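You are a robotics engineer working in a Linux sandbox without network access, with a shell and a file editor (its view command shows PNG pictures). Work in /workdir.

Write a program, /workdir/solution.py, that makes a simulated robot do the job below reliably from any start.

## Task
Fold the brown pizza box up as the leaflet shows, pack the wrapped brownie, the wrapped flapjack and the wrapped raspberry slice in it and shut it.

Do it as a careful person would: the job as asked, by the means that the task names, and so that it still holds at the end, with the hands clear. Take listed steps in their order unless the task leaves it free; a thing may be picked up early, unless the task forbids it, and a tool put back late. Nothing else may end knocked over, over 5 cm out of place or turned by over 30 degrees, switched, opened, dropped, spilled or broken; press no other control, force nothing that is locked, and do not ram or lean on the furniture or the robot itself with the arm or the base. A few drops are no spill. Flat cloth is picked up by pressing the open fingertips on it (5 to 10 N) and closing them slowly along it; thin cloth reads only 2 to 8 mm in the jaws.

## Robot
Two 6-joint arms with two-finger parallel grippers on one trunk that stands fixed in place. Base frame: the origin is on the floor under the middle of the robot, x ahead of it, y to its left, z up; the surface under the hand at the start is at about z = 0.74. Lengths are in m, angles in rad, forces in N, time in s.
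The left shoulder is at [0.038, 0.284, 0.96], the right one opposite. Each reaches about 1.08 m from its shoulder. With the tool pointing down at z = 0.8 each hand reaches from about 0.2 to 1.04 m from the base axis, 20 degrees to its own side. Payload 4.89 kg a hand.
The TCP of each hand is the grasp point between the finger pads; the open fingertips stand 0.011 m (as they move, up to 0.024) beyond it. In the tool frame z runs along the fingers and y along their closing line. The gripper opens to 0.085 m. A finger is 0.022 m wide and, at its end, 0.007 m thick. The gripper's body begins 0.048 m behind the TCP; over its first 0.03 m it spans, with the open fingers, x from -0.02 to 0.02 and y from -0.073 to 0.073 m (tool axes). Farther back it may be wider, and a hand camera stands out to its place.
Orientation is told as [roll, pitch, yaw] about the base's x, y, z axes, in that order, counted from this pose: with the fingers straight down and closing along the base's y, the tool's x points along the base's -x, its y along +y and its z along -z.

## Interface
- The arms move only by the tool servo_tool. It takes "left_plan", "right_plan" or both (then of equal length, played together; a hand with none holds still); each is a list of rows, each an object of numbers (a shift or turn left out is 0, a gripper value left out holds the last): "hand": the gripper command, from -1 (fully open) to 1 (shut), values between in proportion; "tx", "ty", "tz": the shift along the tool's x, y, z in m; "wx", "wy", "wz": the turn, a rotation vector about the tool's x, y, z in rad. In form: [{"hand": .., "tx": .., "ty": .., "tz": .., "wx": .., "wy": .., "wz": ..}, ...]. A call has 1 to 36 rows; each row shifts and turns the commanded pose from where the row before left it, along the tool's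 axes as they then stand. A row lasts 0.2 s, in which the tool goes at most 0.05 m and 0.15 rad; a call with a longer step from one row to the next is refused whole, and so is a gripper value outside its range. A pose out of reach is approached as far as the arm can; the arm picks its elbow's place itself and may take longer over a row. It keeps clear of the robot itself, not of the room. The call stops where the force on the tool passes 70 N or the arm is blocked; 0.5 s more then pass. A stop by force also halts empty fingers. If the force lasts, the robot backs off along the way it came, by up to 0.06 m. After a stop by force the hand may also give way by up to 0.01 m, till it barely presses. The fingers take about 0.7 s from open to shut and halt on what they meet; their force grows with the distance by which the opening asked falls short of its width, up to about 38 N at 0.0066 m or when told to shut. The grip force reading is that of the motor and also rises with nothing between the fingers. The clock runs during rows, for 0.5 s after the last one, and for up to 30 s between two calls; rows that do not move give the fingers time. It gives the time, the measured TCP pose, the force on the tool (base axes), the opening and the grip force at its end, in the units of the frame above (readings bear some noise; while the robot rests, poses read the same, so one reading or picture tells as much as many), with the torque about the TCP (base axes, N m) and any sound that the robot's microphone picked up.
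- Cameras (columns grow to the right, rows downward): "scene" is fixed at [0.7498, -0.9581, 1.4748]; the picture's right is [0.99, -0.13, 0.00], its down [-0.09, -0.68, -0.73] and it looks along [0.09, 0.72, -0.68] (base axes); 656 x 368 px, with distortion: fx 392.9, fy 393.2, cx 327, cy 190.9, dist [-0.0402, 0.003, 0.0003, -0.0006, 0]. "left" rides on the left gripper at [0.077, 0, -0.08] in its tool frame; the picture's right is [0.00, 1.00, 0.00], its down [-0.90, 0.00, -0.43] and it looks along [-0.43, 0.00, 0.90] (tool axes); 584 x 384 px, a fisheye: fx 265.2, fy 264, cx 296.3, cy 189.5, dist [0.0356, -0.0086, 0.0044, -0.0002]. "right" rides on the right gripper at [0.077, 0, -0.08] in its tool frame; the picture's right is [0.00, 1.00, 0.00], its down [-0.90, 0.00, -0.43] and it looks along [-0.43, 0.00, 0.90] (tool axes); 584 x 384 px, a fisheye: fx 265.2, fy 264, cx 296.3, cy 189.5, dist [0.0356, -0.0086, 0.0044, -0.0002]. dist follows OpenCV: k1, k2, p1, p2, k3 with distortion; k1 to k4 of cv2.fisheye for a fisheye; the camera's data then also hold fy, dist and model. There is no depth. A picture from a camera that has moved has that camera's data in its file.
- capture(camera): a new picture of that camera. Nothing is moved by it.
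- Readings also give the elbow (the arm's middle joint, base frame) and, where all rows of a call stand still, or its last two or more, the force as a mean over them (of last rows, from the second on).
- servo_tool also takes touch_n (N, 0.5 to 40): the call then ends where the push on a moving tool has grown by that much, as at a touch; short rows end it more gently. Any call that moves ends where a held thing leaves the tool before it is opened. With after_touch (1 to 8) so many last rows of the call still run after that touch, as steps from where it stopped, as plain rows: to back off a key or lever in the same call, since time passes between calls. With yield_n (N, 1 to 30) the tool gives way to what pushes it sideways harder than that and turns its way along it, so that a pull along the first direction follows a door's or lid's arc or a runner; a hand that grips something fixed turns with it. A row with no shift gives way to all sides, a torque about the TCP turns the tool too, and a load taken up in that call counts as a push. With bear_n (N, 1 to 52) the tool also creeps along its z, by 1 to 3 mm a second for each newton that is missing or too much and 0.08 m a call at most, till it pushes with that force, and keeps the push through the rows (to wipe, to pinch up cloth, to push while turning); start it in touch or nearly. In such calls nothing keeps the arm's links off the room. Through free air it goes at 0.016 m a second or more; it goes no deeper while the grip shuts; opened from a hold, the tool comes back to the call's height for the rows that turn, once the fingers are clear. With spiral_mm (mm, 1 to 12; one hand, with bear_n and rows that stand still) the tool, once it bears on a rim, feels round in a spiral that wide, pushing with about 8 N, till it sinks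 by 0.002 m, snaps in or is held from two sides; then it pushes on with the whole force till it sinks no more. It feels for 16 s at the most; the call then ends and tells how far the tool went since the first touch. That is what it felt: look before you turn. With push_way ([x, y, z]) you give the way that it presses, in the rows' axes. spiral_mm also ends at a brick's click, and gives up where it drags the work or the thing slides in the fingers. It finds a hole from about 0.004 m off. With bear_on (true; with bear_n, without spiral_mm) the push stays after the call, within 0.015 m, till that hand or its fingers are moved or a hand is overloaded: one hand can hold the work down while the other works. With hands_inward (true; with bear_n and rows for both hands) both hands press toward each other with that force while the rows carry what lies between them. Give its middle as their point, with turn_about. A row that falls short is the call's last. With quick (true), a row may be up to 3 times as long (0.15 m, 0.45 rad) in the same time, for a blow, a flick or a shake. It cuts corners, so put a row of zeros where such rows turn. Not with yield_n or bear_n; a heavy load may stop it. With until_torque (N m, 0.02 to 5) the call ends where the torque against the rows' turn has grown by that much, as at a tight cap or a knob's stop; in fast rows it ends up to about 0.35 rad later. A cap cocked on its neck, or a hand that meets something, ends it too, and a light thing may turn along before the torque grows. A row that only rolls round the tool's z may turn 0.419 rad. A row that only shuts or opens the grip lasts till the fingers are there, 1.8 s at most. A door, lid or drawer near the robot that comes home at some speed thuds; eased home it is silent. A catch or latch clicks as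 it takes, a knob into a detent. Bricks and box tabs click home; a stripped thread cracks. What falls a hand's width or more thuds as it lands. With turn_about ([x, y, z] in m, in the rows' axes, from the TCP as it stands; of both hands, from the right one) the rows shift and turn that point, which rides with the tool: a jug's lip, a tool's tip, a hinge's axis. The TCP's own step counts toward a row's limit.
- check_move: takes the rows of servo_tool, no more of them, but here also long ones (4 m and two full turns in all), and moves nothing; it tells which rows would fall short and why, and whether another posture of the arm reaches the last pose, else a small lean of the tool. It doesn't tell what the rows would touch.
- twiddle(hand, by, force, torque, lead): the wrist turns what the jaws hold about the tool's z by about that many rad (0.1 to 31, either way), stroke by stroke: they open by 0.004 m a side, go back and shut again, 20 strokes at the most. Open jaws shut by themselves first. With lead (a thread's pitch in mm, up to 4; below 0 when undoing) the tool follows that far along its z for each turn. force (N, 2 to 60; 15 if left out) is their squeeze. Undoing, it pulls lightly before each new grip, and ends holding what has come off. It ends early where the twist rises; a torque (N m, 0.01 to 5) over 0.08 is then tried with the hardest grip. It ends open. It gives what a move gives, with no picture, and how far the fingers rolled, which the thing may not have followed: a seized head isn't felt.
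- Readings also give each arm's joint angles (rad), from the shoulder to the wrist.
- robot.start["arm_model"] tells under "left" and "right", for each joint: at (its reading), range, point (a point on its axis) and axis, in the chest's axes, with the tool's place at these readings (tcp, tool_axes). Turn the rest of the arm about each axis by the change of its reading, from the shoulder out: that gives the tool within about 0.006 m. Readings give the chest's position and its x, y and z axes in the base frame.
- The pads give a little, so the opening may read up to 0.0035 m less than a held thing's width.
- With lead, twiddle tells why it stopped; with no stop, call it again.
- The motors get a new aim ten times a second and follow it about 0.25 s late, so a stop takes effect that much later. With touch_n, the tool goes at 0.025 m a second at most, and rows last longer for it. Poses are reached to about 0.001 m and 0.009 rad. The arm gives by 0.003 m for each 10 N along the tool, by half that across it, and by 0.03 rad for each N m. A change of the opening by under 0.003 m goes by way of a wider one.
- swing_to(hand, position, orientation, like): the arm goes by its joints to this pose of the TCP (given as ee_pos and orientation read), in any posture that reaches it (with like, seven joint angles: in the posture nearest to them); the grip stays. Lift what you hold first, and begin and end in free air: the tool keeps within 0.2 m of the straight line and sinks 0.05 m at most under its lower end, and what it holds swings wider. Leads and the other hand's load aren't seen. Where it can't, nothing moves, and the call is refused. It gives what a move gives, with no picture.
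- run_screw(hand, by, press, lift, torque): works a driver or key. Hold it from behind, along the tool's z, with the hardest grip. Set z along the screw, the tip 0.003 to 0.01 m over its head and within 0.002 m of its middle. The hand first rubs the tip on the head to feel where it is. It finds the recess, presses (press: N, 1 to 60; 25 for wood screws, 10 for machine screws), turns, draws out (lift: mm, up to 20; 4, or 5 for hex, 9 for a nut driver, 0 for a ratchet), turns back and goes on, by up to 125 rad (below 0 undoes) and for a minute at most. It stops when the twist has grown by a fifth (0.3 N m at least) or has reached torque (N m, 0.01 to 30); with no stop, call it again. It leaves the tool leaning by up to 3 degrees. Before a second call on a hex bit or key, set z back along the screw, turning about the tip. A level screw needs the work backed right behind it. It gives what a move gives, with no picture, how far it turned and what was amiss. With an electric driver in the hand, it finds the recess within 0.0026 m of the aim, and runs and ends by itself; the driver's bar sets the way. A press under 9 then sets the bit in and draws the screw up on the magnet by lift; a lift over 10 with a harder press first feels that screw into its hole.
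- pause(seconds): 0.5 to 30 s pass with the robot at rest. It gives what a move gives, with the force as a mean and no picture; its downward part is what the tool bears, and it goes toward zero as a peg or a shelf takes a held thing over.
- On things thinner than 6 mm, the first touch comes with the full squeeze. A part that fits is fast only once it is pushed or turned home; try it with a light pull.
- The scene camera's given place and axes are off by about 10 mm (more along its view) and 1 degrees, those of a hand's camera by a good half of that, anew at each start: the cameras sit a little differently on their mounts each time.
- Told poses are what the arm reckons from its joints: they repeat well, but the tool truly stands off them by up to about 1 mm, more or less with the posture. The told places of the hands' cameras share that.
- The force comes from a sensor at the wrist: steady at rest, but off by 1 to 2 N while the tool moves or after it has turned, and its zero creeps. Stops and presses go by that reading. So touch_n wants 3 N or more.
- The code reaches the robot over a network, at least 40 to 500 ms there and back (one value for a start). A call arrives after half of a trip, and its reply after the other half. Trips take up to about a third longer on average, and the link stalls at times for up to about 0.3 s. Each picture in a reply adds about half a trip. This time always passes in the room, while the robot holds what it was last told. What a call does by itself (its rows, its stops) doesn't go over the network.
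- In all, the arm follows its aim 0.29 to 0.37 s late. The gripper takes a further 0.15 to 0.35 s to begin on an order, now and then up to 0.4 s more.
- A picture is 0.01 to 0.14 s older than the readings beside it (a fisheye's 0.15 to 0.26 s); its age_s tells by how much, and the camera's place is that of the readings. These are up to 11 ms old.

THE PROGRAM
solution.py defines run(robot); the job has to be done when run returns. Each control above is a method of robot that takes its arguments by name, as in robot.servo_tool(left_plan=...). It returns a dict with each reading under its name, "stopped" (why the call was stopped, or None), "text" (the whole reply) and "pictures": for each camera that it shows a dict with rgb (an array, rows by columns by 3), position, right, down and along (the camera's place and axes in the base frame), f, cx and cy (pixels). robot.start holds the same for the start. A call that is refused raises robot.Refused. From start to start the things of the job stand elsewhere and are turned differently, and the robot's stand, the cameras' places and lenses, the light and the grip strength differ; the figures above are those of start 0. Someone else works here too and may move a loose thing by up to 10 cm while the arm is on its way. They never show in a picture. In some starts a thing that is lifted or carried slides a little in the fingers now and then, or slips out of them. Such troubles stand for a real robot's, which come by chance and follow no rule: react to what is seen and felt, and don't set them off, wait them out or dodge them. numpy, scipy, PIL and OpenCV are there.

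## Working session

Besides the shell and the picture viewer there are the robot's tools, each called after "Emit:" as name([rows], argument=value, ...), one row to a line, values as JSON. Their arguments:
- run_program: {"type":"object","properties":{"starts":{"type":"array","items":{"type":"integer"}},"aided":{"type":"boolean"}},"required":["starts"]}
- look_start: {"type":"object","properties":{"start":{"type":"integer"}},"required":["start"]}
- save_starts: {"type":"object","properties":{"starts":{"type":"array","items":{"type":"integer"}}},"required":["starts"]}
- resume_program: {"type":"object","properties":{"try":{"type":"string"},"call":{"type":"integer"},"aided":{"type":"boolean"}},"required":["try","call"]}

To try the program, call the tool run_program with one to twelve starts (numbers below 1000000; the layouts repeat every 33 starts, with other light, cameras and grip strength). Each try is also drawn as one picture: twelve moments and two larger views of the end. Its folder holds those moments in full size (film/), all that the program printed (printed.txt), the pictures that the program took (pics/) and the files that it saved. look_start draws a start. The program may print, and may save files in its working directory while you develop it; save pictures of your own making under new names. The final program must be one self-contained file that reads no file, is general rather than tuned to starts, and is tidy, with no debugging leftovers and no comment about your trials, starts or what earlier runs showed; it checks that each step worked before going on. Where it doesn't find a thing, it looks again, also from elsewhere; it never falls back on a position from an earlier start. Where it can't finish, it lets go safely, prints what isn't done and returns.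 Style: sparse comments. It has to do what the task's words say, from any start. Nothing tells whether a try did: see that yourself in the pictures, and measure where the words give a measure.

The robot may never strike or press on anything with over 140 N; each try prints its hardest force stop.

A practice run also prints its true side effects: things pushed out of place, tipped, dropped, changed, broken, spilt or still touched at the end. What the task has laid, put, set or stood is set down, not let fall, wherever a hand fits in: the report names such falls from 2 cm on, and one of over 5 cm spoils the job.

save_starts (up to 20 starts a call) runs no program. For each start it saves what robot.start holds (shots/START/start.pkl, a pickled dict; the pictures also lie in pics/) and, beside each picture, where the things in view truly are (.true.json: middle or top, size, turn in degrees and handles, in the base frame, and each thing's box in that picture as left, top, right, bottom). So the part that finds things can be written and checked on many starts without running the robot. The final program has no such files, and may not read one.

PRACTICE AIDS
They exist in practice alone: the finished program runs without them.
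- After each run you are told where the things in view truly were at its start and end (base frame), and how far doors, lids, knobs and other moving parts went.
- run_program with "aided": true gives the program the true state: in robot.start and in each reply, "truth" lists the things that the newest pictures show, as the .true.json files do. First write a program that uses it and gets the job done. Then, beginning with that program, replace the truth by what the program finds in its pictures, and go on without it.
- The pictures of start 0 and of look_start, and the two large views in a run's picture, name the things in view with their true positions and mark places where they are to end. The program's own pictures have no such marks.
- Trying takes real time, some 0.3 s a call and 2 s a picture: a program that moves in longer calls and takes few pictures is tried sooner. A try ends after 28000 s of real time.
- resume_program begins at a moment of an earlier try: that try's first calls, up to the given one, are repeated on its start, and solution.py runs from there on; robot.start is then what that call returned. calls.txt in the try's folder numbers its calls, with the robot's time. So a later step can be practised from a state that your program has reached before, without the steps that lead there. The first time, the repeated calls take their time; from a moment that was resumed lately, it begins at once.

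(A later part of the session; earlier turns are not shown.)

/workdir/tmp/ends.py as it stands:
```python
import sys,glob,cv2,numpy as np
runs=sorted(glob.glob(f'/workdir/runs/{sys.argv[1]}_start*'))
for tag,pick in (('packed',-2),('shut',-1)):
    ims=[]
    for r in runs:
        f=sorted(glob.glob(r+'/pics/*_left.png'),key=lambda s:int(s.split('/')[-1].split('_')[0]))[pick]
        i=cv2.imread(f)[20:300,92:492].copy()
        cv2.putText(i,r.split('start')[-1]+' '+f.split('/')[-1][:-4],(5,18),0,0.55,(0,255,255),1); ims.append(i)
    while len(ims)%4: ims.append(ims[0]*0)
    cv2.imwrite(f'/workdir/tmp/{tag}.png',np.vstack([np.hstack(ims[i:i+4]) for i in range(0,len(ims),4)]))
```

View /workdir/tmp/packed.png

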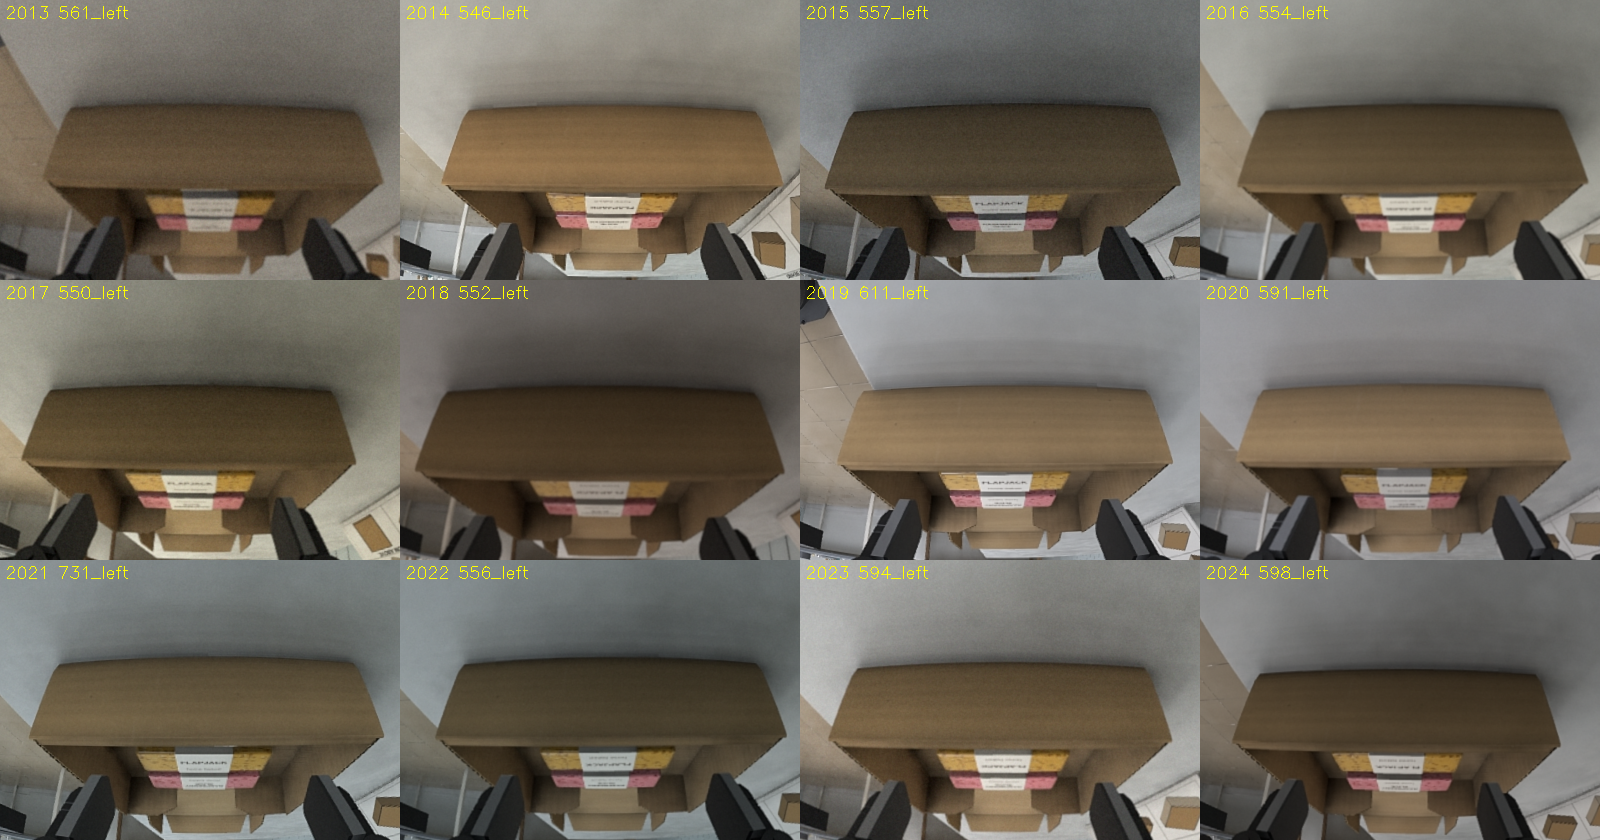

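View /workdir/tmp/shut.png

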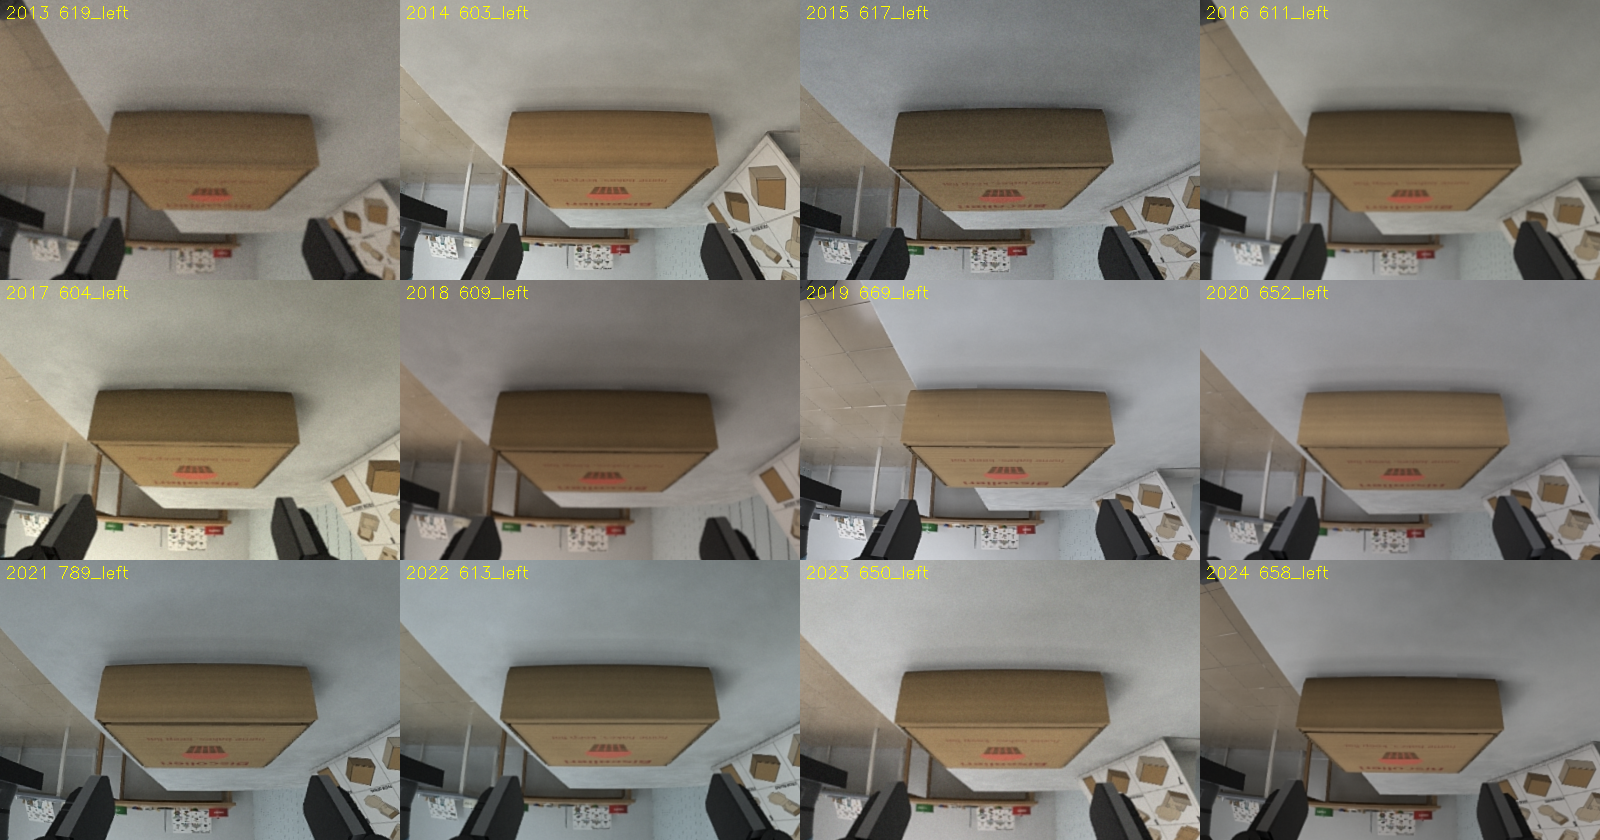

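```bash
cd /workdir && sed -i "s/(('packed',-2),('shut',-1))/(('packed',-3),('shut',-1))/; s/\[20:300,92:492\]/[(0 if pick==-3 else 20):(280 if pick==-3 else 300),92:492]/" tmp/ends.py && python3 tmp/ends.py 056; head -5 runs/056_start2023/calls.txt; grep -c . runs/056_start2023/calls.txt; grep -il "thud" runs/056_*/calls.txt
```

```text
1 2.2 s servo_tool
2 3.4 s pause
3 3.5 s capture
4 5.4 s servo_tool
5 6.6 s pause
599
```

View /workdir/tmp/packed.png

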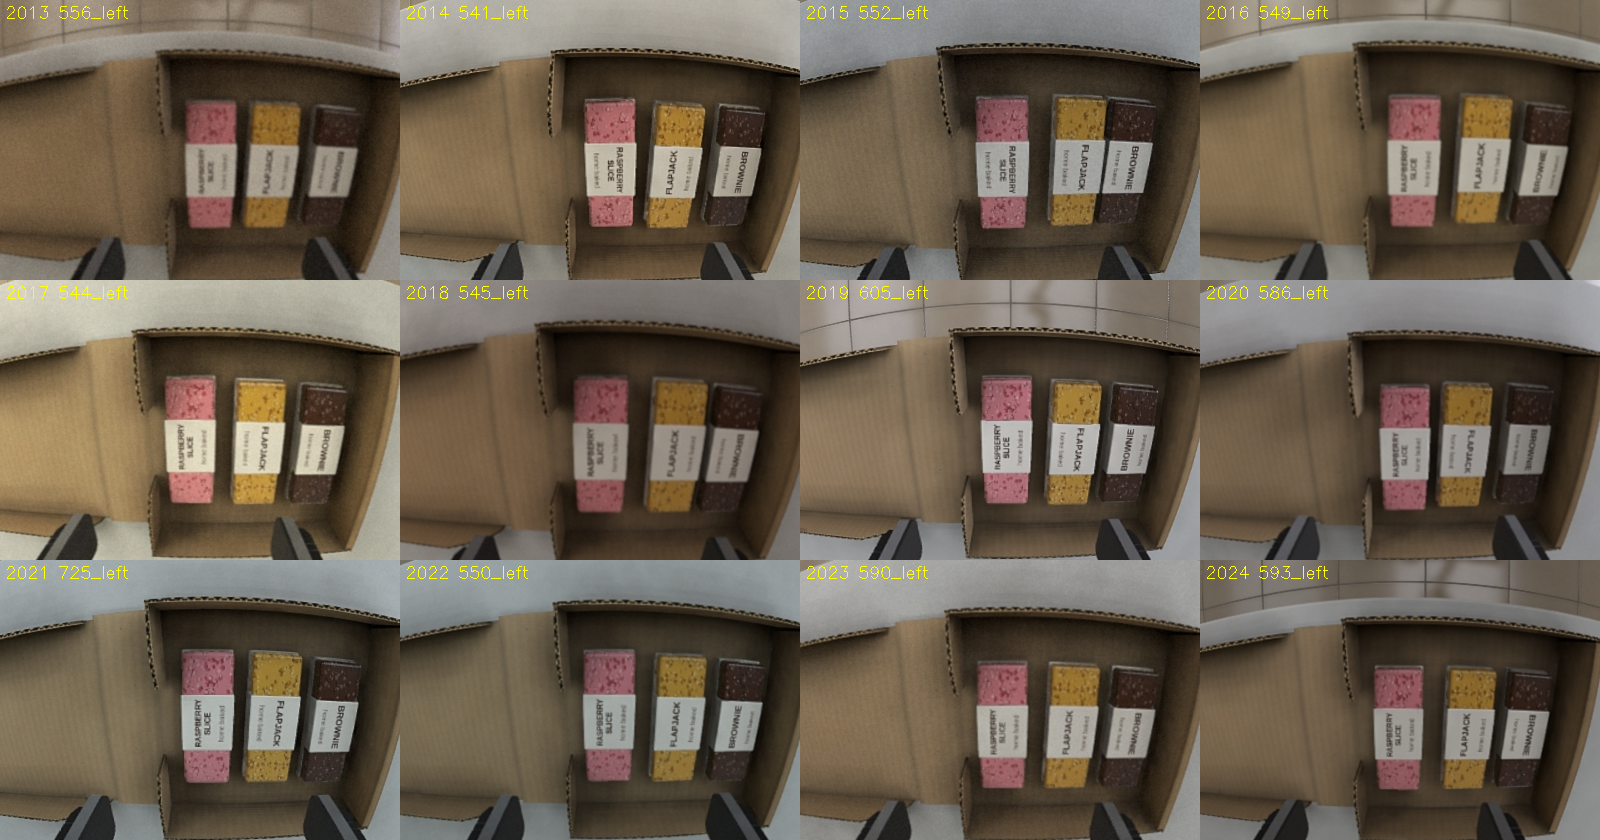

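Emit:
run_program(starts=[2025,2026,2027,2028,2029,2030,2031,2032,2033,2034,2035])

```text
start 2025: the program ran to its end; ended at 1154 s after 572 calls; force stops 0; side effects: none; picture: runs/057_start2025/film.png
truly, at the start (base frame, m): brown pizza box middle [0.768, -0.138, 0.741], turned -169.0 degrees; wrapped brownie middle [0.732, 0.164, 0.751], turned 65.0 degrees; brown pizza box inside top [0.768, -0.14, 0.743], turned -169.0 degrees; wrapped flapjack middle [0.879, 0.103, 0.751], turned 99.0 degrees; wrapped raspberry slice middle [1.03, 0.038, 0.751], turned -81.0 degrees; brown pizza box right back ear middle [0.676, -0.279, 0.741], turned to 0.0 degrees (shut 90.0, open 0.0); brown pizza box right side middle [0.653, -0.16, 0.741], turned to 0.0 degrees (shut 90.0, open 0.0); brown pizza box back wall middle [0.791, -0.258, 0.741], turned to -0.0 degrees (shut 90.0, open 0.0); brown pizza box right lid wing middle [0.707, -0.396, 0.741], turned to 0.0 degrees (shut 90.0, open 0.0); brown pizza box right front ear middle [0.631, -0.039, 0.741], turned to -0.0 degrees (shut 90.0, open 0.0); brown pizza box lid middle [0.812, -0.373, 0.741], turned to 0.0 degrees (shut 90.0, open 0.0); brown pizza box front wall middle [0.746, -0.018, 0.741], turned to -0.0 degrees (shut 90.0, open 0.0); brown pizza box left back ear middle [0.906, -0.236, 0.741], turned to 0.0 degrees (shut 90.0, open 0.0); brown pizza box wall top middle [0.74, 0.011, 0.741], turned to -0.0 degrees (shut 90.0, open 0.0); brown pizza box left side middle [0.883, -0.117, 0.741], turned to 0.0 degrees (shut 90.0, open 0.0); brown pizza box inner wall middle [0.735, 0.038, 0.741], turned to 0.0 degrees (shut 90.0, open 0.0)
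truly, at the end (base frame, m): brown pizza box wall top middle [0.751, 0.087, 0.792], turned to 92.5 degrees (shut 90.0, open 0.0); brown pizza box back wall middle [0.747, -0.104, 0.767], turned to 87.6 degrees (shut 90.0, open 0.0); brown pizza box front wall middle [0.751, 0.091, 0.767], turned to 89.5 degrees (shut 90.0, open 0.0)
truly, parts that move: brown pizza box right back ear turns from 90 (shut) to 0 (open) degrees: 0 at the start, -16.8 to 154.6 on the way, 89.9 at the end; brown pizza box right side turns from 90 (shut) to 0 (open) degrees: 0 at the start, -0.1 to 142.2 on the way, 89.6 at the end; brown pizza box back wall turns from 90 (shut) to 0 (open) degrees: -0 at the start, -1.1 to 90.5 on the way, 87.6 at the end; brown pizza box right lid wing turns from 90 (shut) to 0 (open) degrees: 0 at the start, 0 to 154.8 on the way, 89.2 at the end; brown pizza box right front ear turns from 90 (shut) to 0 (open) degrees: -0 at the start, -16.9 to 153.5 on the way, 89.6 at the end; brown pizza box lid turns from 90 (shut) to 0 (open) degrees: 0 at the start, -2.5 to 93.1 on the way, 93.1 at the end; brown pizza box front wall turns from 90 (shut) to 0 (open) degrees: -0 at the start, -0.1 to 90.5 on the way, 89.5 at the end; brown pizza box left back ear turns from 90 (shut) to 0 (open) degrees: 0 at the start, -13.2 to 156 on the way, 89.8 at the end
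Could not pack the brownie yet: the brownie is not seen in the tray.
The box is folded, packed and shut.

start 2026: the program ran to its end; ended at 1201 s after 759 calls; force stops 0; side effects: none; picture: runs/057_start2026/film.png
truly, at the start (base frame, m): brown pizza box middle [0.77, -0.15, 0.741], turned 174.0 degrees; wrapped brownie middle [0.662, 0.227, 0.751], turned -92.0 degrees; brown pizza box inside top [0.77, -0.152, 0.743], turned 174.0 degrees; wrapped flapjack middle [0.823, 0.178, 0.751], turned -174.0 degrees; wrapped raspberry slice middle [1.022, 0.149, 0.751], turned 116.0 degrees; brown pizza box right side middle [0.654, -0.137, 0.741], turned to 0.0 degrees (shut 90.0, open 0.0); brown pizza box right back ear middle [0.64, -0.258, 0.741], turned to 0.0 degrees (shut 90.0, open 0.0); brown pizza box right front ear middle [0.668, -0.016, 0.741], turned to -0.0 degrees (shut 90.0, open 0.0); brown pizza box right lid wing middle [0.637, -0.38, 0.741], turned to 0.0 degrees (shut 90.0, open 0.0); brown pizza box back wall middle [0.757, -0.272, 0.741], turned to -0.0 degrees (shut 90.0, open 0.0); brown pizza box front wall middle [0.784, -0.029, 0.741], turned to -0.0 degrees (shut 90.0, open 0.0); brown pizza box lid middle [0.744, -0.388, 0.741], turned to 0.0 degrees (shut 90.0, open 0.0); brown pizza box wall top middle [0.787, 0.0, 0.741], turned to -0.0 degrees (shut 90.0, open 0.0); brown pizza box inner wall middle [0.79, 0.028, 0.741], turned to 0.0 degrees (shut 90.0, open 0.0)
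truly, at the end (base frame, m): brown pizza box middle [0.75, -0.013, 0.741], turned -180.0 degrees; wrapped brownie middle [0.749, 0.039, 0.754], turned -179.0 degrees; brown pizza box inside top [0.75, -0.015, 0.743], turned -180.0 degrees; wrapped flapjack middle [0.749, -0.013, 0.754], turned -179.0 degrees; wrapped raspberry slice middle [0.796, -0.069, 0.78], turned -177.0 degrees; brown pizza box right lid wing middle [0.665, -0.256, 0.762], turned to 92.8 degrees (shut 90.0, open 0.0); brown pizza box lid flap middle [0.752, -0.357, 0.758], turned to 51.6 degrees (shut 90.0, open 0.0); brown pizza box lid middle [0.751, -0.252, 0.742], turned to -0.1 degrees (shut 90.0, open 0.0); brown pizza box right back ear middle [0.687, -0.106, 0.767], turned to 90.0 degrees (shut 90.0, open 0.0); brown pizza box right front ear middle [0.688, 0.08, 0.767], turned to 89.6 degrees (shut 90.0, open 0.0); brown pizza box back wall middle [0.751, -0.135, 0.742], turned to 0.1 degrees (shut 90.0, open 0.0); brown pizza box left lid wing middle [0.837, -0.255, 0.762], turned to 93.3 degrees (shut 90.0, open 0.0); brown pizza box wall top middle [0.75, 0.081, 0.792], turned to 92.5 degrees (shut 90.0, open 0.0)
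truly, parts that move: brown pizza box right side turns from 90 (shut) to 0 (open) degrees: 0 at the start, 0 to 142 on the way, 89.5 at the end; brown pizza box right back ear turns from 90 (shut) to 0 (open) degrees: 0 at the start, -16.4 to 153.6 on the way, 90 at the end; brown pizza box right front ear turns from 90 (shut) to 0 (open) degrees: -0 at the start, -16.4 to 154.4 on the way, 89.6 at the end; brown pizza box right lid wing turns from 90 (shut) to 0 (open) degrees: 0 at the start, 0 to 155.7 on the way, 92.8 at the end; brown pizza box back wall turns from 90 (shut) to 0 (open) degrees: -0 at the start, -1.2 to 0.5 on the way, 0.1 at the end; brown pizza box front wall turns from 90 (shut) to 0 (open) degrees: -0 at the start, -0.1 to 90.6 on the way, 89.4 at the end; brown pizza box lid turns from 90 (shut) to 0 (open) degrees: 0 at the start, -0.5 to 0.2 on the way, -0.1 at the end; brown pizza box wall top turns from 90 (shut) to 0 (open) degrees: -0 at the start, -0.2 to 95 on the way, 92.5 at the end
Could not pack the raspberry slice yet: the raspberry slice is not seen in the tray.
Could not pack the raspberry slice yet: the left hand did not get to [ 0.823 -0.076  0.832].
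Could not pack the raspberry slice yet: the raspberry slice could not be picked up.
Could not pack the raspberry slice yet: the raspberry slice could not be picked up.
Could not pack the raspberry slice yet: the raspberry slice could not be picked up.
Not done: pack the raspberry slice, raise the lid, bend the lid over, shut the lid.

start 2027: the program ran to its end; ended at 1044 s after 572 calls; force stops 0; side effects: none; picture: runs/057_start2027/film.png
truly, at the start (base frame, m): brown pizza box middle [0.792, -0.228, 0.741], turned 147.0 degrees; wrapped brownie middle [0.733, 0.141, 0.751], turned 159.0 degrees; brown pizza box inside top [0.791, -0.23, 0.743], turned 147.0 degrees; wrapped flapjack middle [0.821, 0.261, 0.751], turned 65.0 degrees; wrapped raspberry slice middle [0.964, 0.092, 0.751], turned 73.0 degrees; brown pizza box right back ear middle [0.627, -0.266, 0.741], turned to 0.0 degrees (shut 90.0, open 0.0); brown pizza box right side middle [0.694, -0.164, 0.741], turned to 0.0 degrees (shut 90.0, open 0.0); brown pizza box back wall middle [0.725, -0.331, 0.741], turned to -0.0 degrees (shut 90.0, open 0.0); brown pizza box right lid wing middle [0.569, -0.373, 0.741], turned to 0.0 degrees (shut 90.0, open 0.0); brown pizza box lid middle [0.661, -0.429, 0.741], turned to 0.0 degrees (shut 90.0, open 0.0); brown pizza box right front ear middle [0.761, -0.062, 0.741], turned to -0.0 degrees (shut 90.0, open 0.0); brown pizza box left back ear middle [0.823, -0.394, 0.741], turned to 0.0 degrees (shut 90.0, open 0.0); brown pizza box left side middle [0.89, -0.292, 0.741], turned to 0.0 degrees (shut 90.0, open 0.0); brown pizza box front wall middle [0.859, -0.126, 0.741], turned to -0.0 degrees (shut 90.0, open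 0.0); brown pizza box left lid wing middle [0.749, -0.49, 0.741], turned to 0.0 degrees (shut 90.0, open 0.0); brown pizza box wall top middle [0.874, -0.102, 0.741], turned to -0.0 degrees (shut 90.0, open 0.0)
truly, at the end (base frame, m): brown pizza box middle [0.746, -0.008, 0.741], turned 179.0 degrees; brown pizza box wall top middle [0.747, 0.085, 0.792], turned to 91.9 degrees (shut 90.0, open 0.0); brown pizza box back wall middle [0.745, -0.106, 0.767], turned to 87.5 degrees (shut 90.0, open 0.0); brown pizza box front wall middle [0.747, 0.089, 0.767], turned to 89.4 degrees (shut 90.0, open 0.0); brown pizza box lid flap middle [0.747, 0.077, 0.772], turned to 87.4 degrees (shut 90.0, open 0.0); brown pizza box inner wall middle [0.747, 0.082, 0.767], turned to 87.3 degrees (shut 90.0, open 0.0)
truly, parts that move: brown pizza box right back ear turns from 90 (shut) to 0 (open) degrees: 0 at the start, -17.4 to 156 on the way, 89.7 at the end; brown pizza box right side turns from 90 (shut) to 0 (open) degrees: 0 at the start, 0 to 142.4 on the way, 89.5 at the end; brown pizza box back wall turns from 90 (shut) to 0 (open) degrees: -0 at the start, -1.6 to 90.5 on the way, 87.5 at the end; brown pizza box right lid wing turns from 90 (shut) to 0 (open) degrees: 0 at the start, 0 to 155.1 on the way, 88.8 at the end; brown pizza box lid turns from 90 (shut) to 0 (open) degrees: 0 at the start, -2.2 to 92.2 on the way, 92.2 at the end; brown pizza box right front ear turns from 90 (shut) to 0 (open) degrees: -0 at the start, -17.5 to 154.4 on the way, 89.6 at the end; brown pizza box left back ear turns from 90 (shut) to 0 (open) degrees: 0 at the start, -12 to 152.4 on the way, 89.4 at the end; brown pizza box left side turns from 90 (shut) to 0 (open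) degrees: 0 at the start, 0 to 140.4 on the way, 89.5 at the end
The box is folded, packed and shut.

start 2028: the program ran to its end; ended at 1044 s after 576 calls; force stops 0; side effects: none; picture: runs/057_start2028/film.png
truly, at the start (base frame, m): brown pizza box middle [0.765, -0.22, 0.741], turned 169.0 degrees; wrapped brownie middle [0.637, 0.067, 0.751], turned -101.0 degrees; brown pizza box inside top [0.765, -0.221, 0.743], turned 169.0 degrees; wrapped flapjack middle [0.796, 0.208, 0.751], turned 58.0 degrees; wrapped raspberry slice middle [0.947, 0.162, 0.751], turned -130.0 degrees; brown pizza box right back ear middle [0.626, -0.316, 0.741], turned to 0.0 degrees (shut 90.0, open 0.0); brown pizza box back wall middle [0.741, -0.339, 0.741], turned to -0.0 degrees (shut 90.0, open 0.0); brown pizza box right side middle [0.65, -0.196, 0.741], turned to 0.0 degrees (shut 90.0, open 0.0); brown pizza box right lid wing middle [0.612, -0.436, 0.741], turned to 0.0 degrees (shut 90.0, open 0.0); brown pizza box lid middle [0.718, -0.454, 0.741], turned to 0.0 degrees (shut 90.0, open 0.0); brown pizza box left back ear middle [0.856, -0.362, 0.741], turned to 0.0 degrees (shut 90.0, open 0.0); brown pizza box right front ear middle [0.675, -0.076, 0.741], turned to -0.0 degrees (shut 90.0, open 0.0); brown pizza box left side middle [0.88, -0.243, 0.741], turned to 0.0 degrees (shut 90.0, open 0.0); brown pizza box front wall middle [0.789, -0.1, 0.741], turned to -0.0 degrees (shut 90.0, open 0.0); brown pizza box left lid wing middle [0.822, -0.479, 0.741], turned to 0.0 degrees (shut 90.0, open 0.0); brown pizza box lid flap middle [0.695, -0.564, 0.741], turned to 0.0 degrees (shut 90.0, open 0.0)
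truly, at the end (base frame, m): brown pizza box middle [0.742, -0.004, 0.741], turned 180.0 degrees; brown pizza box wall top middle [0.742, 0.09, 0.792], turned to 91.9 degrees (shut 90.0, open 0.0); brown pizza box back wall middle [0.741, -0.101, 0.767], turned to 87.6 degrees (shut 90.0, open 0.0); brown pizza box front wall middle [0.742, 0.093, 0.767], turned to 89.4 degrees (shut 90.0, open 0.0); brown pizza box inner wall middle [0.742, 0.086, 0.767], turned to 87.3 degrees (shut 90.0, open 0.0); brown pizza box lid flap middle [0.742, 0.081, 0.769], turned to 86.5 degrees (shut 90.0, open 0.0)
truly, parts that move: brown pizza box right back ear turns from 90 (shut) to 0 (open) degrees: 0 at the start, -17.3 to 153.1 on the way, 89.5 at the end; brown pizza box back wall turns from 90 (shut) to 0 (open) degrees: -0 at the start, -1 to 90.5 on the way, 87.6 at the end; brown pizza box right side turns from 90 (shut) to 0 (open) degrees: 0 at the start, 0 to 142.3 on the way, 89.5 at the end; brown pizza box right lid wing turns from 90 (shut) to 0 (open) degrees: 0 at the start, 0 to 153.3 on the way, 89.5 at the end; brown pizza box lid turns from 90 (shut) to 0 (open) degrees: 0 at the start, -2.2 to 93.3 on the way, 93.3 at the end; brown pizza box left back ear turns from 90 (shut) to 0 (open) degrees: 0 at the start, -12 to 156.3 on the way, 89.4 at the end; brown pizza box right front ear turns from 90 (shut) to 0 (open) degrees: -0 at the start, -17.4 to 153.8 on the way, 90.1 at the end; brown pizza box left side turns from 90 (shut) to 0 (open) degrees: 0 at the start, 0 to 140.4 on the way, 89.5 at the end
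The box is folded, packed and shut.

start 2029: the program ran to its end; ended at 1112 s after 595 calls; force stops 0; side effects: none; picture: runs/057_start2029/film.png
truly, at the start (base frame, m): brown pizza box middle [0.761, -0.282, 0.741], turned 152.0 degrees; wrapped brownie middle [0.714, 0.25, 0.751], turned 57.0 degrees; brown pizza box inside top [0.76, -0.284, 0.743], turned 152.0 degrees; wrapped flapjack middle [0.835, 0.131, 0.751], turned 173.0 degrees; wrapped raspberry slice middle [0.882, -0.006, 0.751], turned 82.0 degrees; brown pizza box right back ear middle [0.6, -0.333, 0.741], turned to 0.0 degrees (shut 90.0, open 0.0); brown pizza box right lid wing middle [0.551, -0.444, 0.741], turned to 0.0 degrees (shut 90.0, open 0.0); brown pizza box back wall middle [0.703, -0.39, 0.741], turned to -0.0 degrees (shut 90.0, open 0.0); brown pizza box lid middle [0.647, -0.493, 0.741], turned to -0.0 degrees (shut 90.0, open 0.0); brown pizza box right side middle [0.658, -0.226, 0.741], turned to 0.0 degrees (shut 90.0, open 0.0); brown pizza box right front ear middle [0.717, -0.119, 0.741], turned to -0.0 degrees (shut 90.0, open 0.0); brown pizza box lid flap middle [0.593, -0.591, 0.741], turned to 0.0 degrees (shut 90.0, open 0.0); brown pizza box left lid wing middle [0.739, -0.547, 0.741], turned to 0.0 degrees (shut 90.0, open 0.0); brown pizza box left back ear middle [0.806, -0.445, 0.741], turned to 0.0 degrees (shut 90.0, open 0.0)
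truly, at the end (base frame, m): brown pizza box middle [0.744, -0.01, 0.741], turned 178.0 degrees; brown pizza box right back ear middle [0.678, -0.101, 0.767], turned to 90.1 degrees (shut 90.0, open 0.0); brown pizza box back wall middle [0.741, -0.107, 0.767], turned to 87.6 degrees (shut 90.0, open 0.0); brown pizza box wall top middle [0.747, 0.084, 0.792], turned to 92.5 degrees (shut 90.0, open 0.0); brown pizza box front wall middle [0.747, 0.087, 0.767], turned to 89.5 degrees (shut 90.0, open 0.0)
truly, parts that move: brown pizza box right back ear turns from 90 (shut) to 0 (open) degrees: 0 at the start, -16.9 to 154.6 on the way, 90.1 at the end; brown pizza box right lid wing turns from 90 (shut) to 0 (open) degrees: 0 at the start, 0 to 154.7 on the way, 87.9 at the end; brown pizza box back wall turns from 90 (shut) to 0 (open) degrees: -0 at the start, -1.1 to 90.5 on the way, 87.6 at the end; brown pizza box lid turns from 90 (shut) to 0 (open) degrees: -0 at the start, -2.4 to 93 on the way, 93 at the end; brown pizza box right side turns from 90 (shut) to 0 (open) degrees: 0 at the start, 0 to 142.2 on the way, 89.6 at the end; brown pizza box right front ear turns from 90 (shut) to 0 (open) degrees: -0 at the start, -17 to 155.5 on the way, 89.6 at the end; brown pizza box lid flap turns from 90 (shut) to 0 (open) degrees: 0 at the start, 0 to 112.7 on the way, 86.8 at the end; brown pizza box left lid wing turns from 90 (shut) to 0 (open) degrees: 0 at the start, 0 to 155.1 on the way, 92.4 at the end
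The box is folded, packed and shut.

start 2030: the program ran to its end; ended at 1265 s after 652 calls; force stops 0; side effects: none; picture: runs/057_start2030/film.png
truly, at the start (base frame, m): brown pizza box middle [0.82, -0.293, 0.741], turned 174.0 degrees; wrapped brownie middle [0.659, 0.015, 0.751], turned 15.0 degrees; brown pizza box inside top [0.819, -0.295, 0.743], turned 174.0 degrees; wrapped flapjack middle [0.785, 0.077, 0.751], turned -115.0 degrees; wrapped raspberry slice middle [0.931, 0.084, 0.751], turned 111.0 degrees; brown pizza box right side middle [0.703, -0.281, 0.741], turned to 0.0 degrees (shut 90.0, open 0.0); brown pizza box right back ear middle [0.69, -0.402, 0.741], turned to 0.0 degrees (shut 90.0, open 0.0); brown pizza box right front ear middle [0.716, -0.159, 0.741], turned to -0.0 degrees (shut 90.0, open 0.0); brown pizza box right lid wing middle [0.687, -0.523, 0.741], turned to 0.0 degrees (shut 90.0, open 0.0); brown pizza box back wall middle [0.807, -0.415, 0.741], turned to -0.0 degrees (shut 90.0, open 0.0); brown pizza box front wall middle [0.832, -0.171, 0.741], turned to -0.0 degrees (shut 90.0, open 0.0); brown pizza box wall top middle [0.836, -0.143, 0.741], turned to -0.0 degrees (shut 90.0, open 0.0); brown pizza box inner wall middle [0.839, -0.114, 0.741], turned to 0.0 degrees (shut 90.0, open 0.0)
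truly, at the end (base frame, m): brown pizza box middle [0.745, -0.005, 0.741], turned 179.0 degrees; brown pizza box wall top middle [0.746, 0.089, 0.792], turned to 91.7 degrees (shut 90.0, open 0.0); brown pizza box back wall middle [0.743, -0.102, 0.767], turned to 87.5 degrees (shut 90.0, open 0.0); brown pizza box front wall middle [0.747, 0.092, 0.767], turned to 89.4 degrees (shut 90.0, open 0.0); brown pizza box inner wall middle [0.746, 0.085, 0.767], turned to 87.6 degrees (shut 90.0, open 0.0); brown pizza box lid flap middle [0.746, 0.081, 0.77], turned to 86.9 degrees (shut 90.0, open 0.0)
truly, parts that move: brown pizza box right side turns from 90 (shut) to 0 (open) degrees: 0 at the start, 0 to 142.7 on the way, 89.5 at the end; brown pizza box right back ear turns from 90 (shut) to 0 (open) degrees: 0 at the start, -18.4 to 154 on the way, 89.4 at the end; brown pizza box right front ear turns from 90 (shut) to 0 (open) degrees: -0 at the start, -18.4 to 154.6 on the way, 89.6 at the end; brown pizza box right lid wing turns from 90 (shut) to 0 (open) degrees: 0 at the start, 0 to 154.6 on the way, 89.1 at the end; brown pizza box back wall turns from 90 (shut) to 0 (open) degrees: -0 at the start, -1.2 to 90.5 on the way, 87.5 at the end; brown pizza box front wall turns from 90 (shut) to 0 (open) degrees: -0 at the start, -0.1 to 90.6 on the way, 89.4 at the end; brown pizza box wall top turns from 90 (shut) to 0 (open) degrees: -0 at the start, -0.1 to 93.3 on the way, 91.7 at the end; brown pizza box inner wall turns from 90 (shut) to 0 (open) degrees: 0 at the start, 0 to 129.1 on the way, 87.6 at the end
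Could not turn the ears in yet: something is in the way beside the ear.
The box is folded, packed and shut.

start 2031: the program ran to its end; ended at 1184 s after 629 calls; force stops 0; side effects: none; picture: runs/057_start2031/film.png
truly, at the start (base frame, m): brown pizza box middle [0.751, -0.242, 0.741], turned 150.0 degrees; wrapped brownie middle [0.714, 0.174, 0.751], turned 64.0 degrees; brown pizza box inside top [0.751, -0.243, 0.743], turned 150.0 degrees; wrapped flapjack middle [0.932, 0.068, 0.751], turned -110.0 degrees; wrapped raspberry slice middle [0.71, 0.04, 0.751], turned 26.0 degrees; brown pizza box back wall middle [0.69, -0.348, 0.741], turned to -0.0 degrees (shut 90.0, open 0.0); brown pizza box right back ear middle [0.589, -0.288, 0.741], turned to 0.0 degrees (shut 90.0, open 0.0); brown pizza box left back ear middle [0.791, -0.406, 0.741], turned to 0.0 degrees (shut 90.0, open 0.0); brown pizza box right side middle [0.65, -0.183, 0.741], turned to 0.0 degrees (shut 90.0, open 0.0); brown pizza box left side middle [0.853, -0.301, 0.741], turned to 0.0 degrees (shut 90.0, open 0.0); brown pizza box lid middle [0.631, -0.449, 0.741], turned to 0.0 degrees (shut 90.0, open 0.0); brown pizza box right lid wing middle [0.537, -0.398, 0.741], turned to 0.0 degrees (shut 90.0, open 0.0); brown pizza box left lid wing middle [0.722, -0.506, 0.741], turned to 0.0 degrees (shut 90.0, open 0.0); brown pizza box front wall middle [0.813, -0.136, 0.741], turned to -0.0 degrees (shut 90.0, open 0.0); brown pizza box wall top middle [0.828, -0.111, 0.741], turned to -0.0 degrees (shut 90.0, open 0.0); brown pizza box right front ear middle [0.712, -0.077, 0.741], turned to -0.0 degrees (shut 90.0, open 0.0)
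truly, at the end (base frame, m): brown pizza box wall top middle [0.751, 0.089, 0.792], turned to 92.2 degrees (shut 90.0, open 0.0); brown pizza box back wall middle [0.746, -0.103, 0.767], turned to 87.5 degrees (shut 90.0, open 0.0); brown pizza box front wall middle [0.751, 0.092, 0.767], turned to 89.4 degrees (shut 90.0, open 0.0); brown pizza box lid flap middle [0.751, 0.08, 0.773], turned to 87.6 degrees (shut 90.0, open 0.0)
truly, parts that move: brown pizza box back wall turns from 90 (shut) to 0 (open) degrees: -0 at the start, -1 to 90.5 on the way, 87.5 at the end; brown pizza box right back ear turns from 90 (shut) to 0 (open) degrees: 0 at the start, -13.6 to 155.5 on the way, 89.6 at the end; brown pizza box left back ear turns from 90 (shut) to 0 (open) degrees: 0 at the start, -16.1 to 153 on the way, 89.4 at the end; brown pizza box right side turns from 90 (shut) to 0 (open) degrees: 0 at the start, 0 to 141.1 on the way, 89.5 at the end; brown pizza box left side turns from 90 (shut) to 0 (open) degrees: 0 at the start, 0 to 142 on the way, 89.5 at the end; brown pizza box lid turns from 90 (shut) to 0 (open) degrees: 0 at the start, -2.6 to 92 on the way, 92 at the end; brown pizza box right lid wing turns from 90 (shut) to 0 (open) degrees: 0 at the start, 0 to 155.1 on the way, 89.1 at the end; brown pizza box left lid wing turns from 90 (shut) to 0 (open) degrees: 0 at the start, 0 to 155.1 on the way, 92.4 at the end
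Could not pack the brownie yet: the brownie lies askew.
The box is folded, packed and shut.

start 2032: the program ran to its end; ended at 1227 s after 579 calls; force stops 0; side effects: none; picture: runs/057_start2032/film.png
truly, at the start (base frame, m): brown pizza box middle [0.778, -0.312, 0.741], turned 154.0 degrees; wrapped brownie middle [0.664, 0.008, 0.751], turned 107.0 degrees; brown pizza box inside top [0.778, -0.313, 0.743], turned 154.0 degrees; wrapped flapjack middle [0.771, 0.11, 0.751], turned 127.0 degrees; wrapped raspberry slice middle [0.901, 0.206, 0.751], turned 20.0 degrees; brown pizza box right back ear middle [0.62, -0.369, 0.741], turned to 0.0 degrees (shut 90.0, open 0.0); brown pizza box back wall middle [0.724, -0.421, 0.741], turned to -0.0 degrees (shut 90.0, open 0.0); brown pizza box right side middle [0.673, -0.26, 0.741], turned to 0.0 degrees (shut 90.0, open 0.0); brown pizza box right lid wing middle [0.575, -0.482, 0.741], turned to 0.0 degrees (shut 90.0, open 0.0); brown pizza box lid middle [0.672, -0.526, 0.741], turned to 0.0 degrees (shut 90.0, open 0.0); brown pizza box left back ear middle [0.829, -0.473, 0.741], turned to 0.0 degrees (shut 90.0, open 0.0); brown pizza box left lid wing middle [0.767, -0.577, 0.741], turned to 0.0 degrees (shut 90.0, open 0.0); brown pizza box left side middle [0.883, -0.364, 0.741], turned to 0.0 degrees (shut 90.0, open 0.0); brown pizza box right front ear middle [0.728, -0.15, 0.741], turned to -0.0 degrees (shut 90.0, open 0.0); brown pizza box lid flap middle [0.623, -0.627, 0.741], turned to 0.0 degrees (shut 90.0, open 0.0); brown pizza box front wall middle [0.833, -0.202, 0.741], turned to -0.0 degrees (shut 90.0, open 0.0)
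truly, at the end (base frame, m): brown pizza box middle [0.745, -0.011, 0.741], turned 179.0 degrees; brown pizza box right back ear middle [0.68, -0.103, 0.767], turned to 89.7 degrees (shut 90.0, open 0.0); brown pizza box back wall middle [0.743, -0.108, 0.767], turned to 87.5 degrees (shut 90.0, open 0.0); brown pizza box wall top middle [0.746, 0.083, 0.792], turned to 92.4 degrees (shut 90.0, open 0.0); brown pizza box front wall middle [0.746, 0.086, 0.767], turned to 89.5 degrees (shut 90.0, open 0.0)
truly, parts that move: brown pizza box right back ear turns from 90 (shut) to 0 (open) degrees: 0 at the start, -16.4 to 156.9 on the way, 89.7 at the end; brown pizza box back wall turns from 90 (shut) to 0 (open) degrees: -0 at the start, -1.3 to 90.5 on the way, 87.5 at the end; brown pizza box right side turns from 90 (shut) to 0 (open) degrees: 0 at the start, 0 to 141.9 on the way, 89.5 at the end; brown pizza box right lid wing turns from 90 (shut) to 0 (open) degrees: 0 at the start, 0 to 154.6 on the way, 88.8 at the end; brown pizza box lid turns from 90 (shut) to 0 (open) degrees: 0 at the start, -2.3 to 92.4 on the way, 92.4 at the end; brown pizza box left back ear turns from 90 (shut) to 0 (open) degrees: 0 at the start, -16.3 to 153.1 on the way, 89.4 at the end; brown pizza box left lid wing turns from 90 (shut) to 0 (open) degrees: 0 at the start, 0 to 155.1 on the way, 92.5 at the end; brown pizza box left side turns from 90 (shut) to 0 (open) degrees: 0 at the start, 0 to 142 on the way, 89.5 at the end
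The box is folded, packed and shut.

start 2033: the program ran to its end; ended at 1086 s after 566 calls; force stops 0; side effects: none; picture: runs/057_start2033/film.png
truly, at the start (base frame, m): brown pizza box middle [0.777, -0.172, 0.741], turned -160.0 degrees; wrapped brownie middle [0.722, 0.151, 0.751], turned -13.0 degrees; brown pizza box inside top [0.778, -0.174, 0.743], turned -160.0 degrees; wrapped flapjack middle [0.784, 0.257, 0.751], turned -158.0 degrees; wrapped raspberry slice middle [0.841, 0.128, 0.751], turned 87.0 degrees; brown pizza box right back ear middle [0.709, -0.326, 0.741], turned to 0.0 degrees (shut 90.0, open 0.0); brown pizza box right side middle [0.667, -0.212, 0.741], turned to 0.0 degrees (shut 90.0, open 0.0); brown pizza box right lid wing middle [0.759, -0.437, 0.741], turned to 0.0 degrees (shut 90.0, open 0.0); brown pizza box back wall middle [0.819, -0.287, 0.741], turned to -0.0 degrees (shut 90.0, open 0.0); brown pizza box right front ear middle [0.625, -0.097, 0.741], turned to -0.0 degrees (shut 90.0, open 0.0); brown pizza box lid middle [0.859, -0.397, 0.741], turned to 0.0 degrees (shut 90.0, open 0.0); brown pizza box front wall middle [0.735, -0.057, 0.741], turned to -0.0 degrees (shut 90.0, open 0.0); brown pizza box left back ear middle [0.929, -0.246, 0.741], turned to 0.0 degrees (shut 90.0, open 0.0); brown pizza box wall top middle [0.725, -0.03, 0.741], turned to -0.0 degrees (shut 90.0, open 0.0); brown pizza box lid flap middle [0.897, -0.502, 0.741], turned to 0.0 degrees (shut 90.0, open 0.0); brown pizza box left side middle [0.887, -0.132, 0.741], turned to 0.0 degrees (shut 90.0, open 0.0)
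truly, at the end (base frame, m): brown pizza box wall top middle [0.746, 0.087, 0.792], turned to 92.3 degrees (shut 90.0, open 0.0); brown pizza box back wall middle [0.743, -0.104, 0.767], turned to 87.5 degrees (shut 90.0, open 0.0); brown pizza box front wall middle [0.746, 0.09, 0.767], turned to 89.5 degrees (shut 90.0, open 0.0); brown pizza box inner wall middle [0.746, 0.083, 0.767], turned to 86.9 degrees (shut 90.0, open 0.0); brown pizza box lid flap middle [0.746, 0.078, 0.77], turned to 86.9 degrees (shut 90.0, open 0.0)
truly, parts that move: brown pizza box right back ear turns from 90 (shut) to 0 (open) degrees: 0 at the start, -16.6 to 151.6 on the way, 89.4 at the end; brown pizza box right side turns from 90 (shut) to 0 (open) degrees: 0 at the start, 0 to 142.1 on the way, 89.5 at the end; brown pizza box right lid wing turns from 90 (shut) to 0 (open) degrees: 0 at the start, 0 to 153.7 on the way, 89.4 at the end; brown pizza box back wall turns from 90 (shut) to 0 (open) degrees: -0 at the start, -1.6 to 90.5 on the way, 87.5 at the end; brown pizza box right front ear turns from 90 (shut) to 0 (open) degrees: -0 at the start, -16.6 to 156.2 on the way, 89.6 at the end; brown pizza box lid turns from 90 (shut) to 0 (open) degrees: 0 at the start, -2.4 to 92.8 on the way, 92.8 at the end; brown pizza box front wall turns from 90 (shut) to 0 (open) degrees: -0 at the start, -0.1 to 90.6 on the way, 89.5 at the end; brown pizza box left back ear turns from 90 (shut) to 0 (open) degrees: 0 at the start, -16.4 to 157.1 on the way, 89.4 at the end
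The box is folded, packed and shut.

start 2034: the program ran to its end; ended at 1309 s after 676 calls; force stops 1, the hardest at 70 N; side effects: none; picture: runs/057_start2034/film.png
truly, at the start (base frame, m): brown pizza box middle [0.797, -0.198, 0.741], turned 166.0 degrees; wrapped brownie middle [0.717, 0.139, 0.751], turned 139.0 degrees; brown pizza box inside top [0.796, -0.199, 0.743], turned 166.0 degrees; wrapped flapjack middle [0.824, 0.068, 0.751], turned -72.0 degrees; wrapped raspberry slice middle [0.853, 0.242, 0.751], turned 82.0 degrees; brown pizza box right back ear middle [0.653, -0.287, 0.741], turned to 0.0 degrees (shut 90.0, open 0.0); brown pizza box right lid wing middle [0.632, -0.406, 0.741], turned to 0.0 degrees (shut 90.0, open 0.0); brown pizza box lid middle [0.737, -0.43, 0.741], turned to 0.0 degrees (shut 90.0, open 0.0); brown pizza box back wall middle [0.766, -0.316, 0.741], turned to -0.0 degrees (shut 90.0, open 0.0); brown pizza box right side middle [0.683, -0.169, 0.741], turned to 0.0 degrees (shut 90.0, open 0.0); brown pizza box lid flap middle [0.709, -0.538, 0.741], turned to 0.0 degrees (shut 90.0, open 0.0); brown pizza box left lid wing middle [0.84, -0.46, 0.741], turned to 0.0 degrees (shut 90.0, open 0.0); brown pizza box left back ear middle [0.88, -0.345, 0.741], turned to 0.0 degrees (shut 90.0, open 0.0); brown pizza box right front ear middle [0.714, -0.05, 0.741], turned to -0.0 degrees (shut 90.0, open 0.0); brown pizza box left side middle [0.91, -0.227, 0.741], turned to 0.0 degrees (shut 90.0, open 0.0); brown pizza box front wall middle [0.827, -0.079, 0.741], turned to -0.0 degrees (shut 90.0, open 0.0)
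truly, at the end (base frame, m): brown pizza box middle [0.748, -0.021, 0.741], turned -179.0 degrees; wrapped brownie middle [0.748, 0.032, 0.754], turned -179.0 degrees; wrapped flapjack middle [0.749, -0.026, 0.754], turned 0.0 degrees; wrapped raspberry slice middle [0.747, -0.077, 0.754], turned 0.0 degrees; brown pizza box right lid wing middle [0.661, -0.099, 0.866], turned to 88.1 degrees (shut 90.0, open 0.0); brown pizza box lid middle [0.749, -0.119, 0.869], turned to 55.3 degrees (shut 90.0, open 0.0); brown pizza box lid flap middle [0.749, -0.069, 0.953], turned to 80.1 degrees (shut 90.0, open 0.0); brown pizza box right back ear middle [0.686, -0.113, 0.767], turned to 92.3 degrees (shut 90.0, open 0.0); brown pizza box back wall middle [0.749, -0.133, 0.762], turned to 53.3 degrees (shut 90.0, open 0.0); brown pizza box wall top middle [0.747, 0.073, 0.792], turned to 91.4 degrees (shut 90.0, open 0.0)
truly, parts that move: brown pizza box right back ear turns from 90 (shut) to 0 (open) degrees: 0 at the start, -17.9 to 156.2 on the way, 92.3 at the end; brown pizza box right lid wing turns from 90 (shut) to 0 (open) degrees: 0 at the start, 0 to 155.7 on the way, 88.1 at the end; brown pizza box lid turns from 90 (shut) to 0 (open) degrees: 0 at the start, -2.2 to 88.6 on the way, 55.3 at the end; brown pizza box back wall turns from 90 (shut) to 0 (open) degrees: -0 at the start, -1.1 to 90.5 on the way, 53.3 at the end; brown pizza box right side turns from 90 (shut) to 0 (open) degrees: 0 at the start, -0.3 to 142.5 on the way, 89.3 at the end; brown pizza box lid flap turns from 90 (shut) to 0 (open) degrees: 0 at the start, 0 to 139.4 on the way, 80.1 at the end; brown pizza box left lid wing turns from 90 (shut) to 0 (open) degrees: 0 at the start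, 0 to 156.4 on the way, 89.1 at the end; brown pizza box left back ear turns from 90 (shut) to 0 (open) degrees: 0 at the start, -14.5 to 154.8 on the way, 91.1 at the end
Could not shut the lid yet: the left hand did not get to [0.743 0.069 0.833].
Could not shut the lid yet: the lid jams.
Could not shut the lid yet: the lid jams.
Could not shut the lid yet: the lid jams.
Could not shut the lid yet: the lid jams.
Not done: shut the lid.

start 2035: the program ran to its end; ended at 1273 s after 549 calls; force stops 0; side effects: none; picture: runs/057_start2035/film.png
truly, at the start (base frame, m): brown pizza box middle [0.745, -0.111, 0.741], turned -179.0 degrees; wrapped brownie middle [0.742, 0.171, 0.751], turned -93.0 degrees; brown pizza box inside top [0.745, -0.113, 0.743], turned -179.0 degrees; wrapped flapjack middle [0.827, 0.169, 0.751], turned 63.0 degrees; wrapped raspberry slice middle [0.949, -0.035, 0.751], turned -70.0 degrees; brown pizza box right back ear middle [0.631, -0.236, 0.741], turned to 0.0 degrees (shut 90.0, open 0.0); brown pizza box right lid wing middle [0.644, -0.356, 0.741], turned to 0.0 degrees (shut 90.0, open 0.0); brown pizza box back wall middle [0.748, -0.233, 0.741], turned to -0.0 degrees (shut 90.0, open 0.0); brown pizza box lid middle [0.751, -0.35, 0.741], turned to 0.0 degrees (shut 90.0, open 0.0); brown pizza box right side middle [0.628, -0.114, 0.741], turned to 0.0 degrees (shut 90.0, open 0.0); brown pizza box inner wall middle [0.741, 0.068, 0.741], turned to 0.0 degrees (shut 90.0, open 0.0); brown pizza box wall top middle [0.742, 0.04, 0.741], turned to -0.0 degrees (shut 90.0, open 0.0); brown pizza box lid flap middle [0.754, -0.463, 0.741], turned to 0.0 degrees (shut 90.0, open 0.0);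 brown pizza box left back ear middle [0.865, -0.23, 0.741], turned to 0.0 degrees (shut 90.0, open 0.0); brown pizza box right front ear middle [0.625, 0.009, 0.741], turned to -0.0 degrees (shut 90.0, open 0.0); brown pizza box left lid wing middle [0.858, -0.351, 0.741], turned to 0.0 degrees (shut 90.0, open 0.0)
truly, at the end (base frame, m): brown pizza box middle [0.746, -0.006, 0.741], turned 178.0 degrees; brown pizza box wall top middle [0.748, 0.087, 0.792], turned to 92.1 degrees (shut 90.0, open 0.0); brown pizza box back wall middle [0.743, -0.104, 0.767], turned to 87.7 degrees (shut 90.0, open 0.0); brown pizza box front wall middle [0.749, 0.09, 0.767], turned to 89.4 degrees (shut 90.0, open 0.0)
truly, parts that move: brown pizza box right back ear turns from 90 (shut) to 0 (open) degrees: 0 at the start, -14 to 154.7 on the way, 90.3 at the end; brown pizza box right lid wing turns from 90 (shut) to 0 (open) degrees: 0 at the start, 0 to 154.3 on the way, 88.1 at the end; brown pizza box back wall turns from 90 (shut) to 0 (open) degrees: -0 at the start, -1.4 to 90.5 on the way, 87.7 at the end; brown pizza box lid turns from 90 (shut) to 0 (open) degrees: 0 at the start, -2.4 to 92.9 on the way, 92.9 at the end; brown pizza box right side turns from 90 (shut) to 0 (open) degrees: 0 at the start, 0 to 141.4 on the way, 89.5 at the end; brown pizza box inner wall turns from 90 (shut) to 0 (open) degrees: 0 at the start, 0 to 125.7 on the way, 87.1 at the end; brown pizza box wall top turns from 90 (shut) to 0 (open) degrees: -0 at the start, -0 to 95 on the way, 92.1 at the end; brown pizza box lid flap turns from 90 (shut) to 0 (open) degrees: 0 at the start, 0 to 114.1 on the way, 86.8 at the end
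The box is folded, packed and shut.
```

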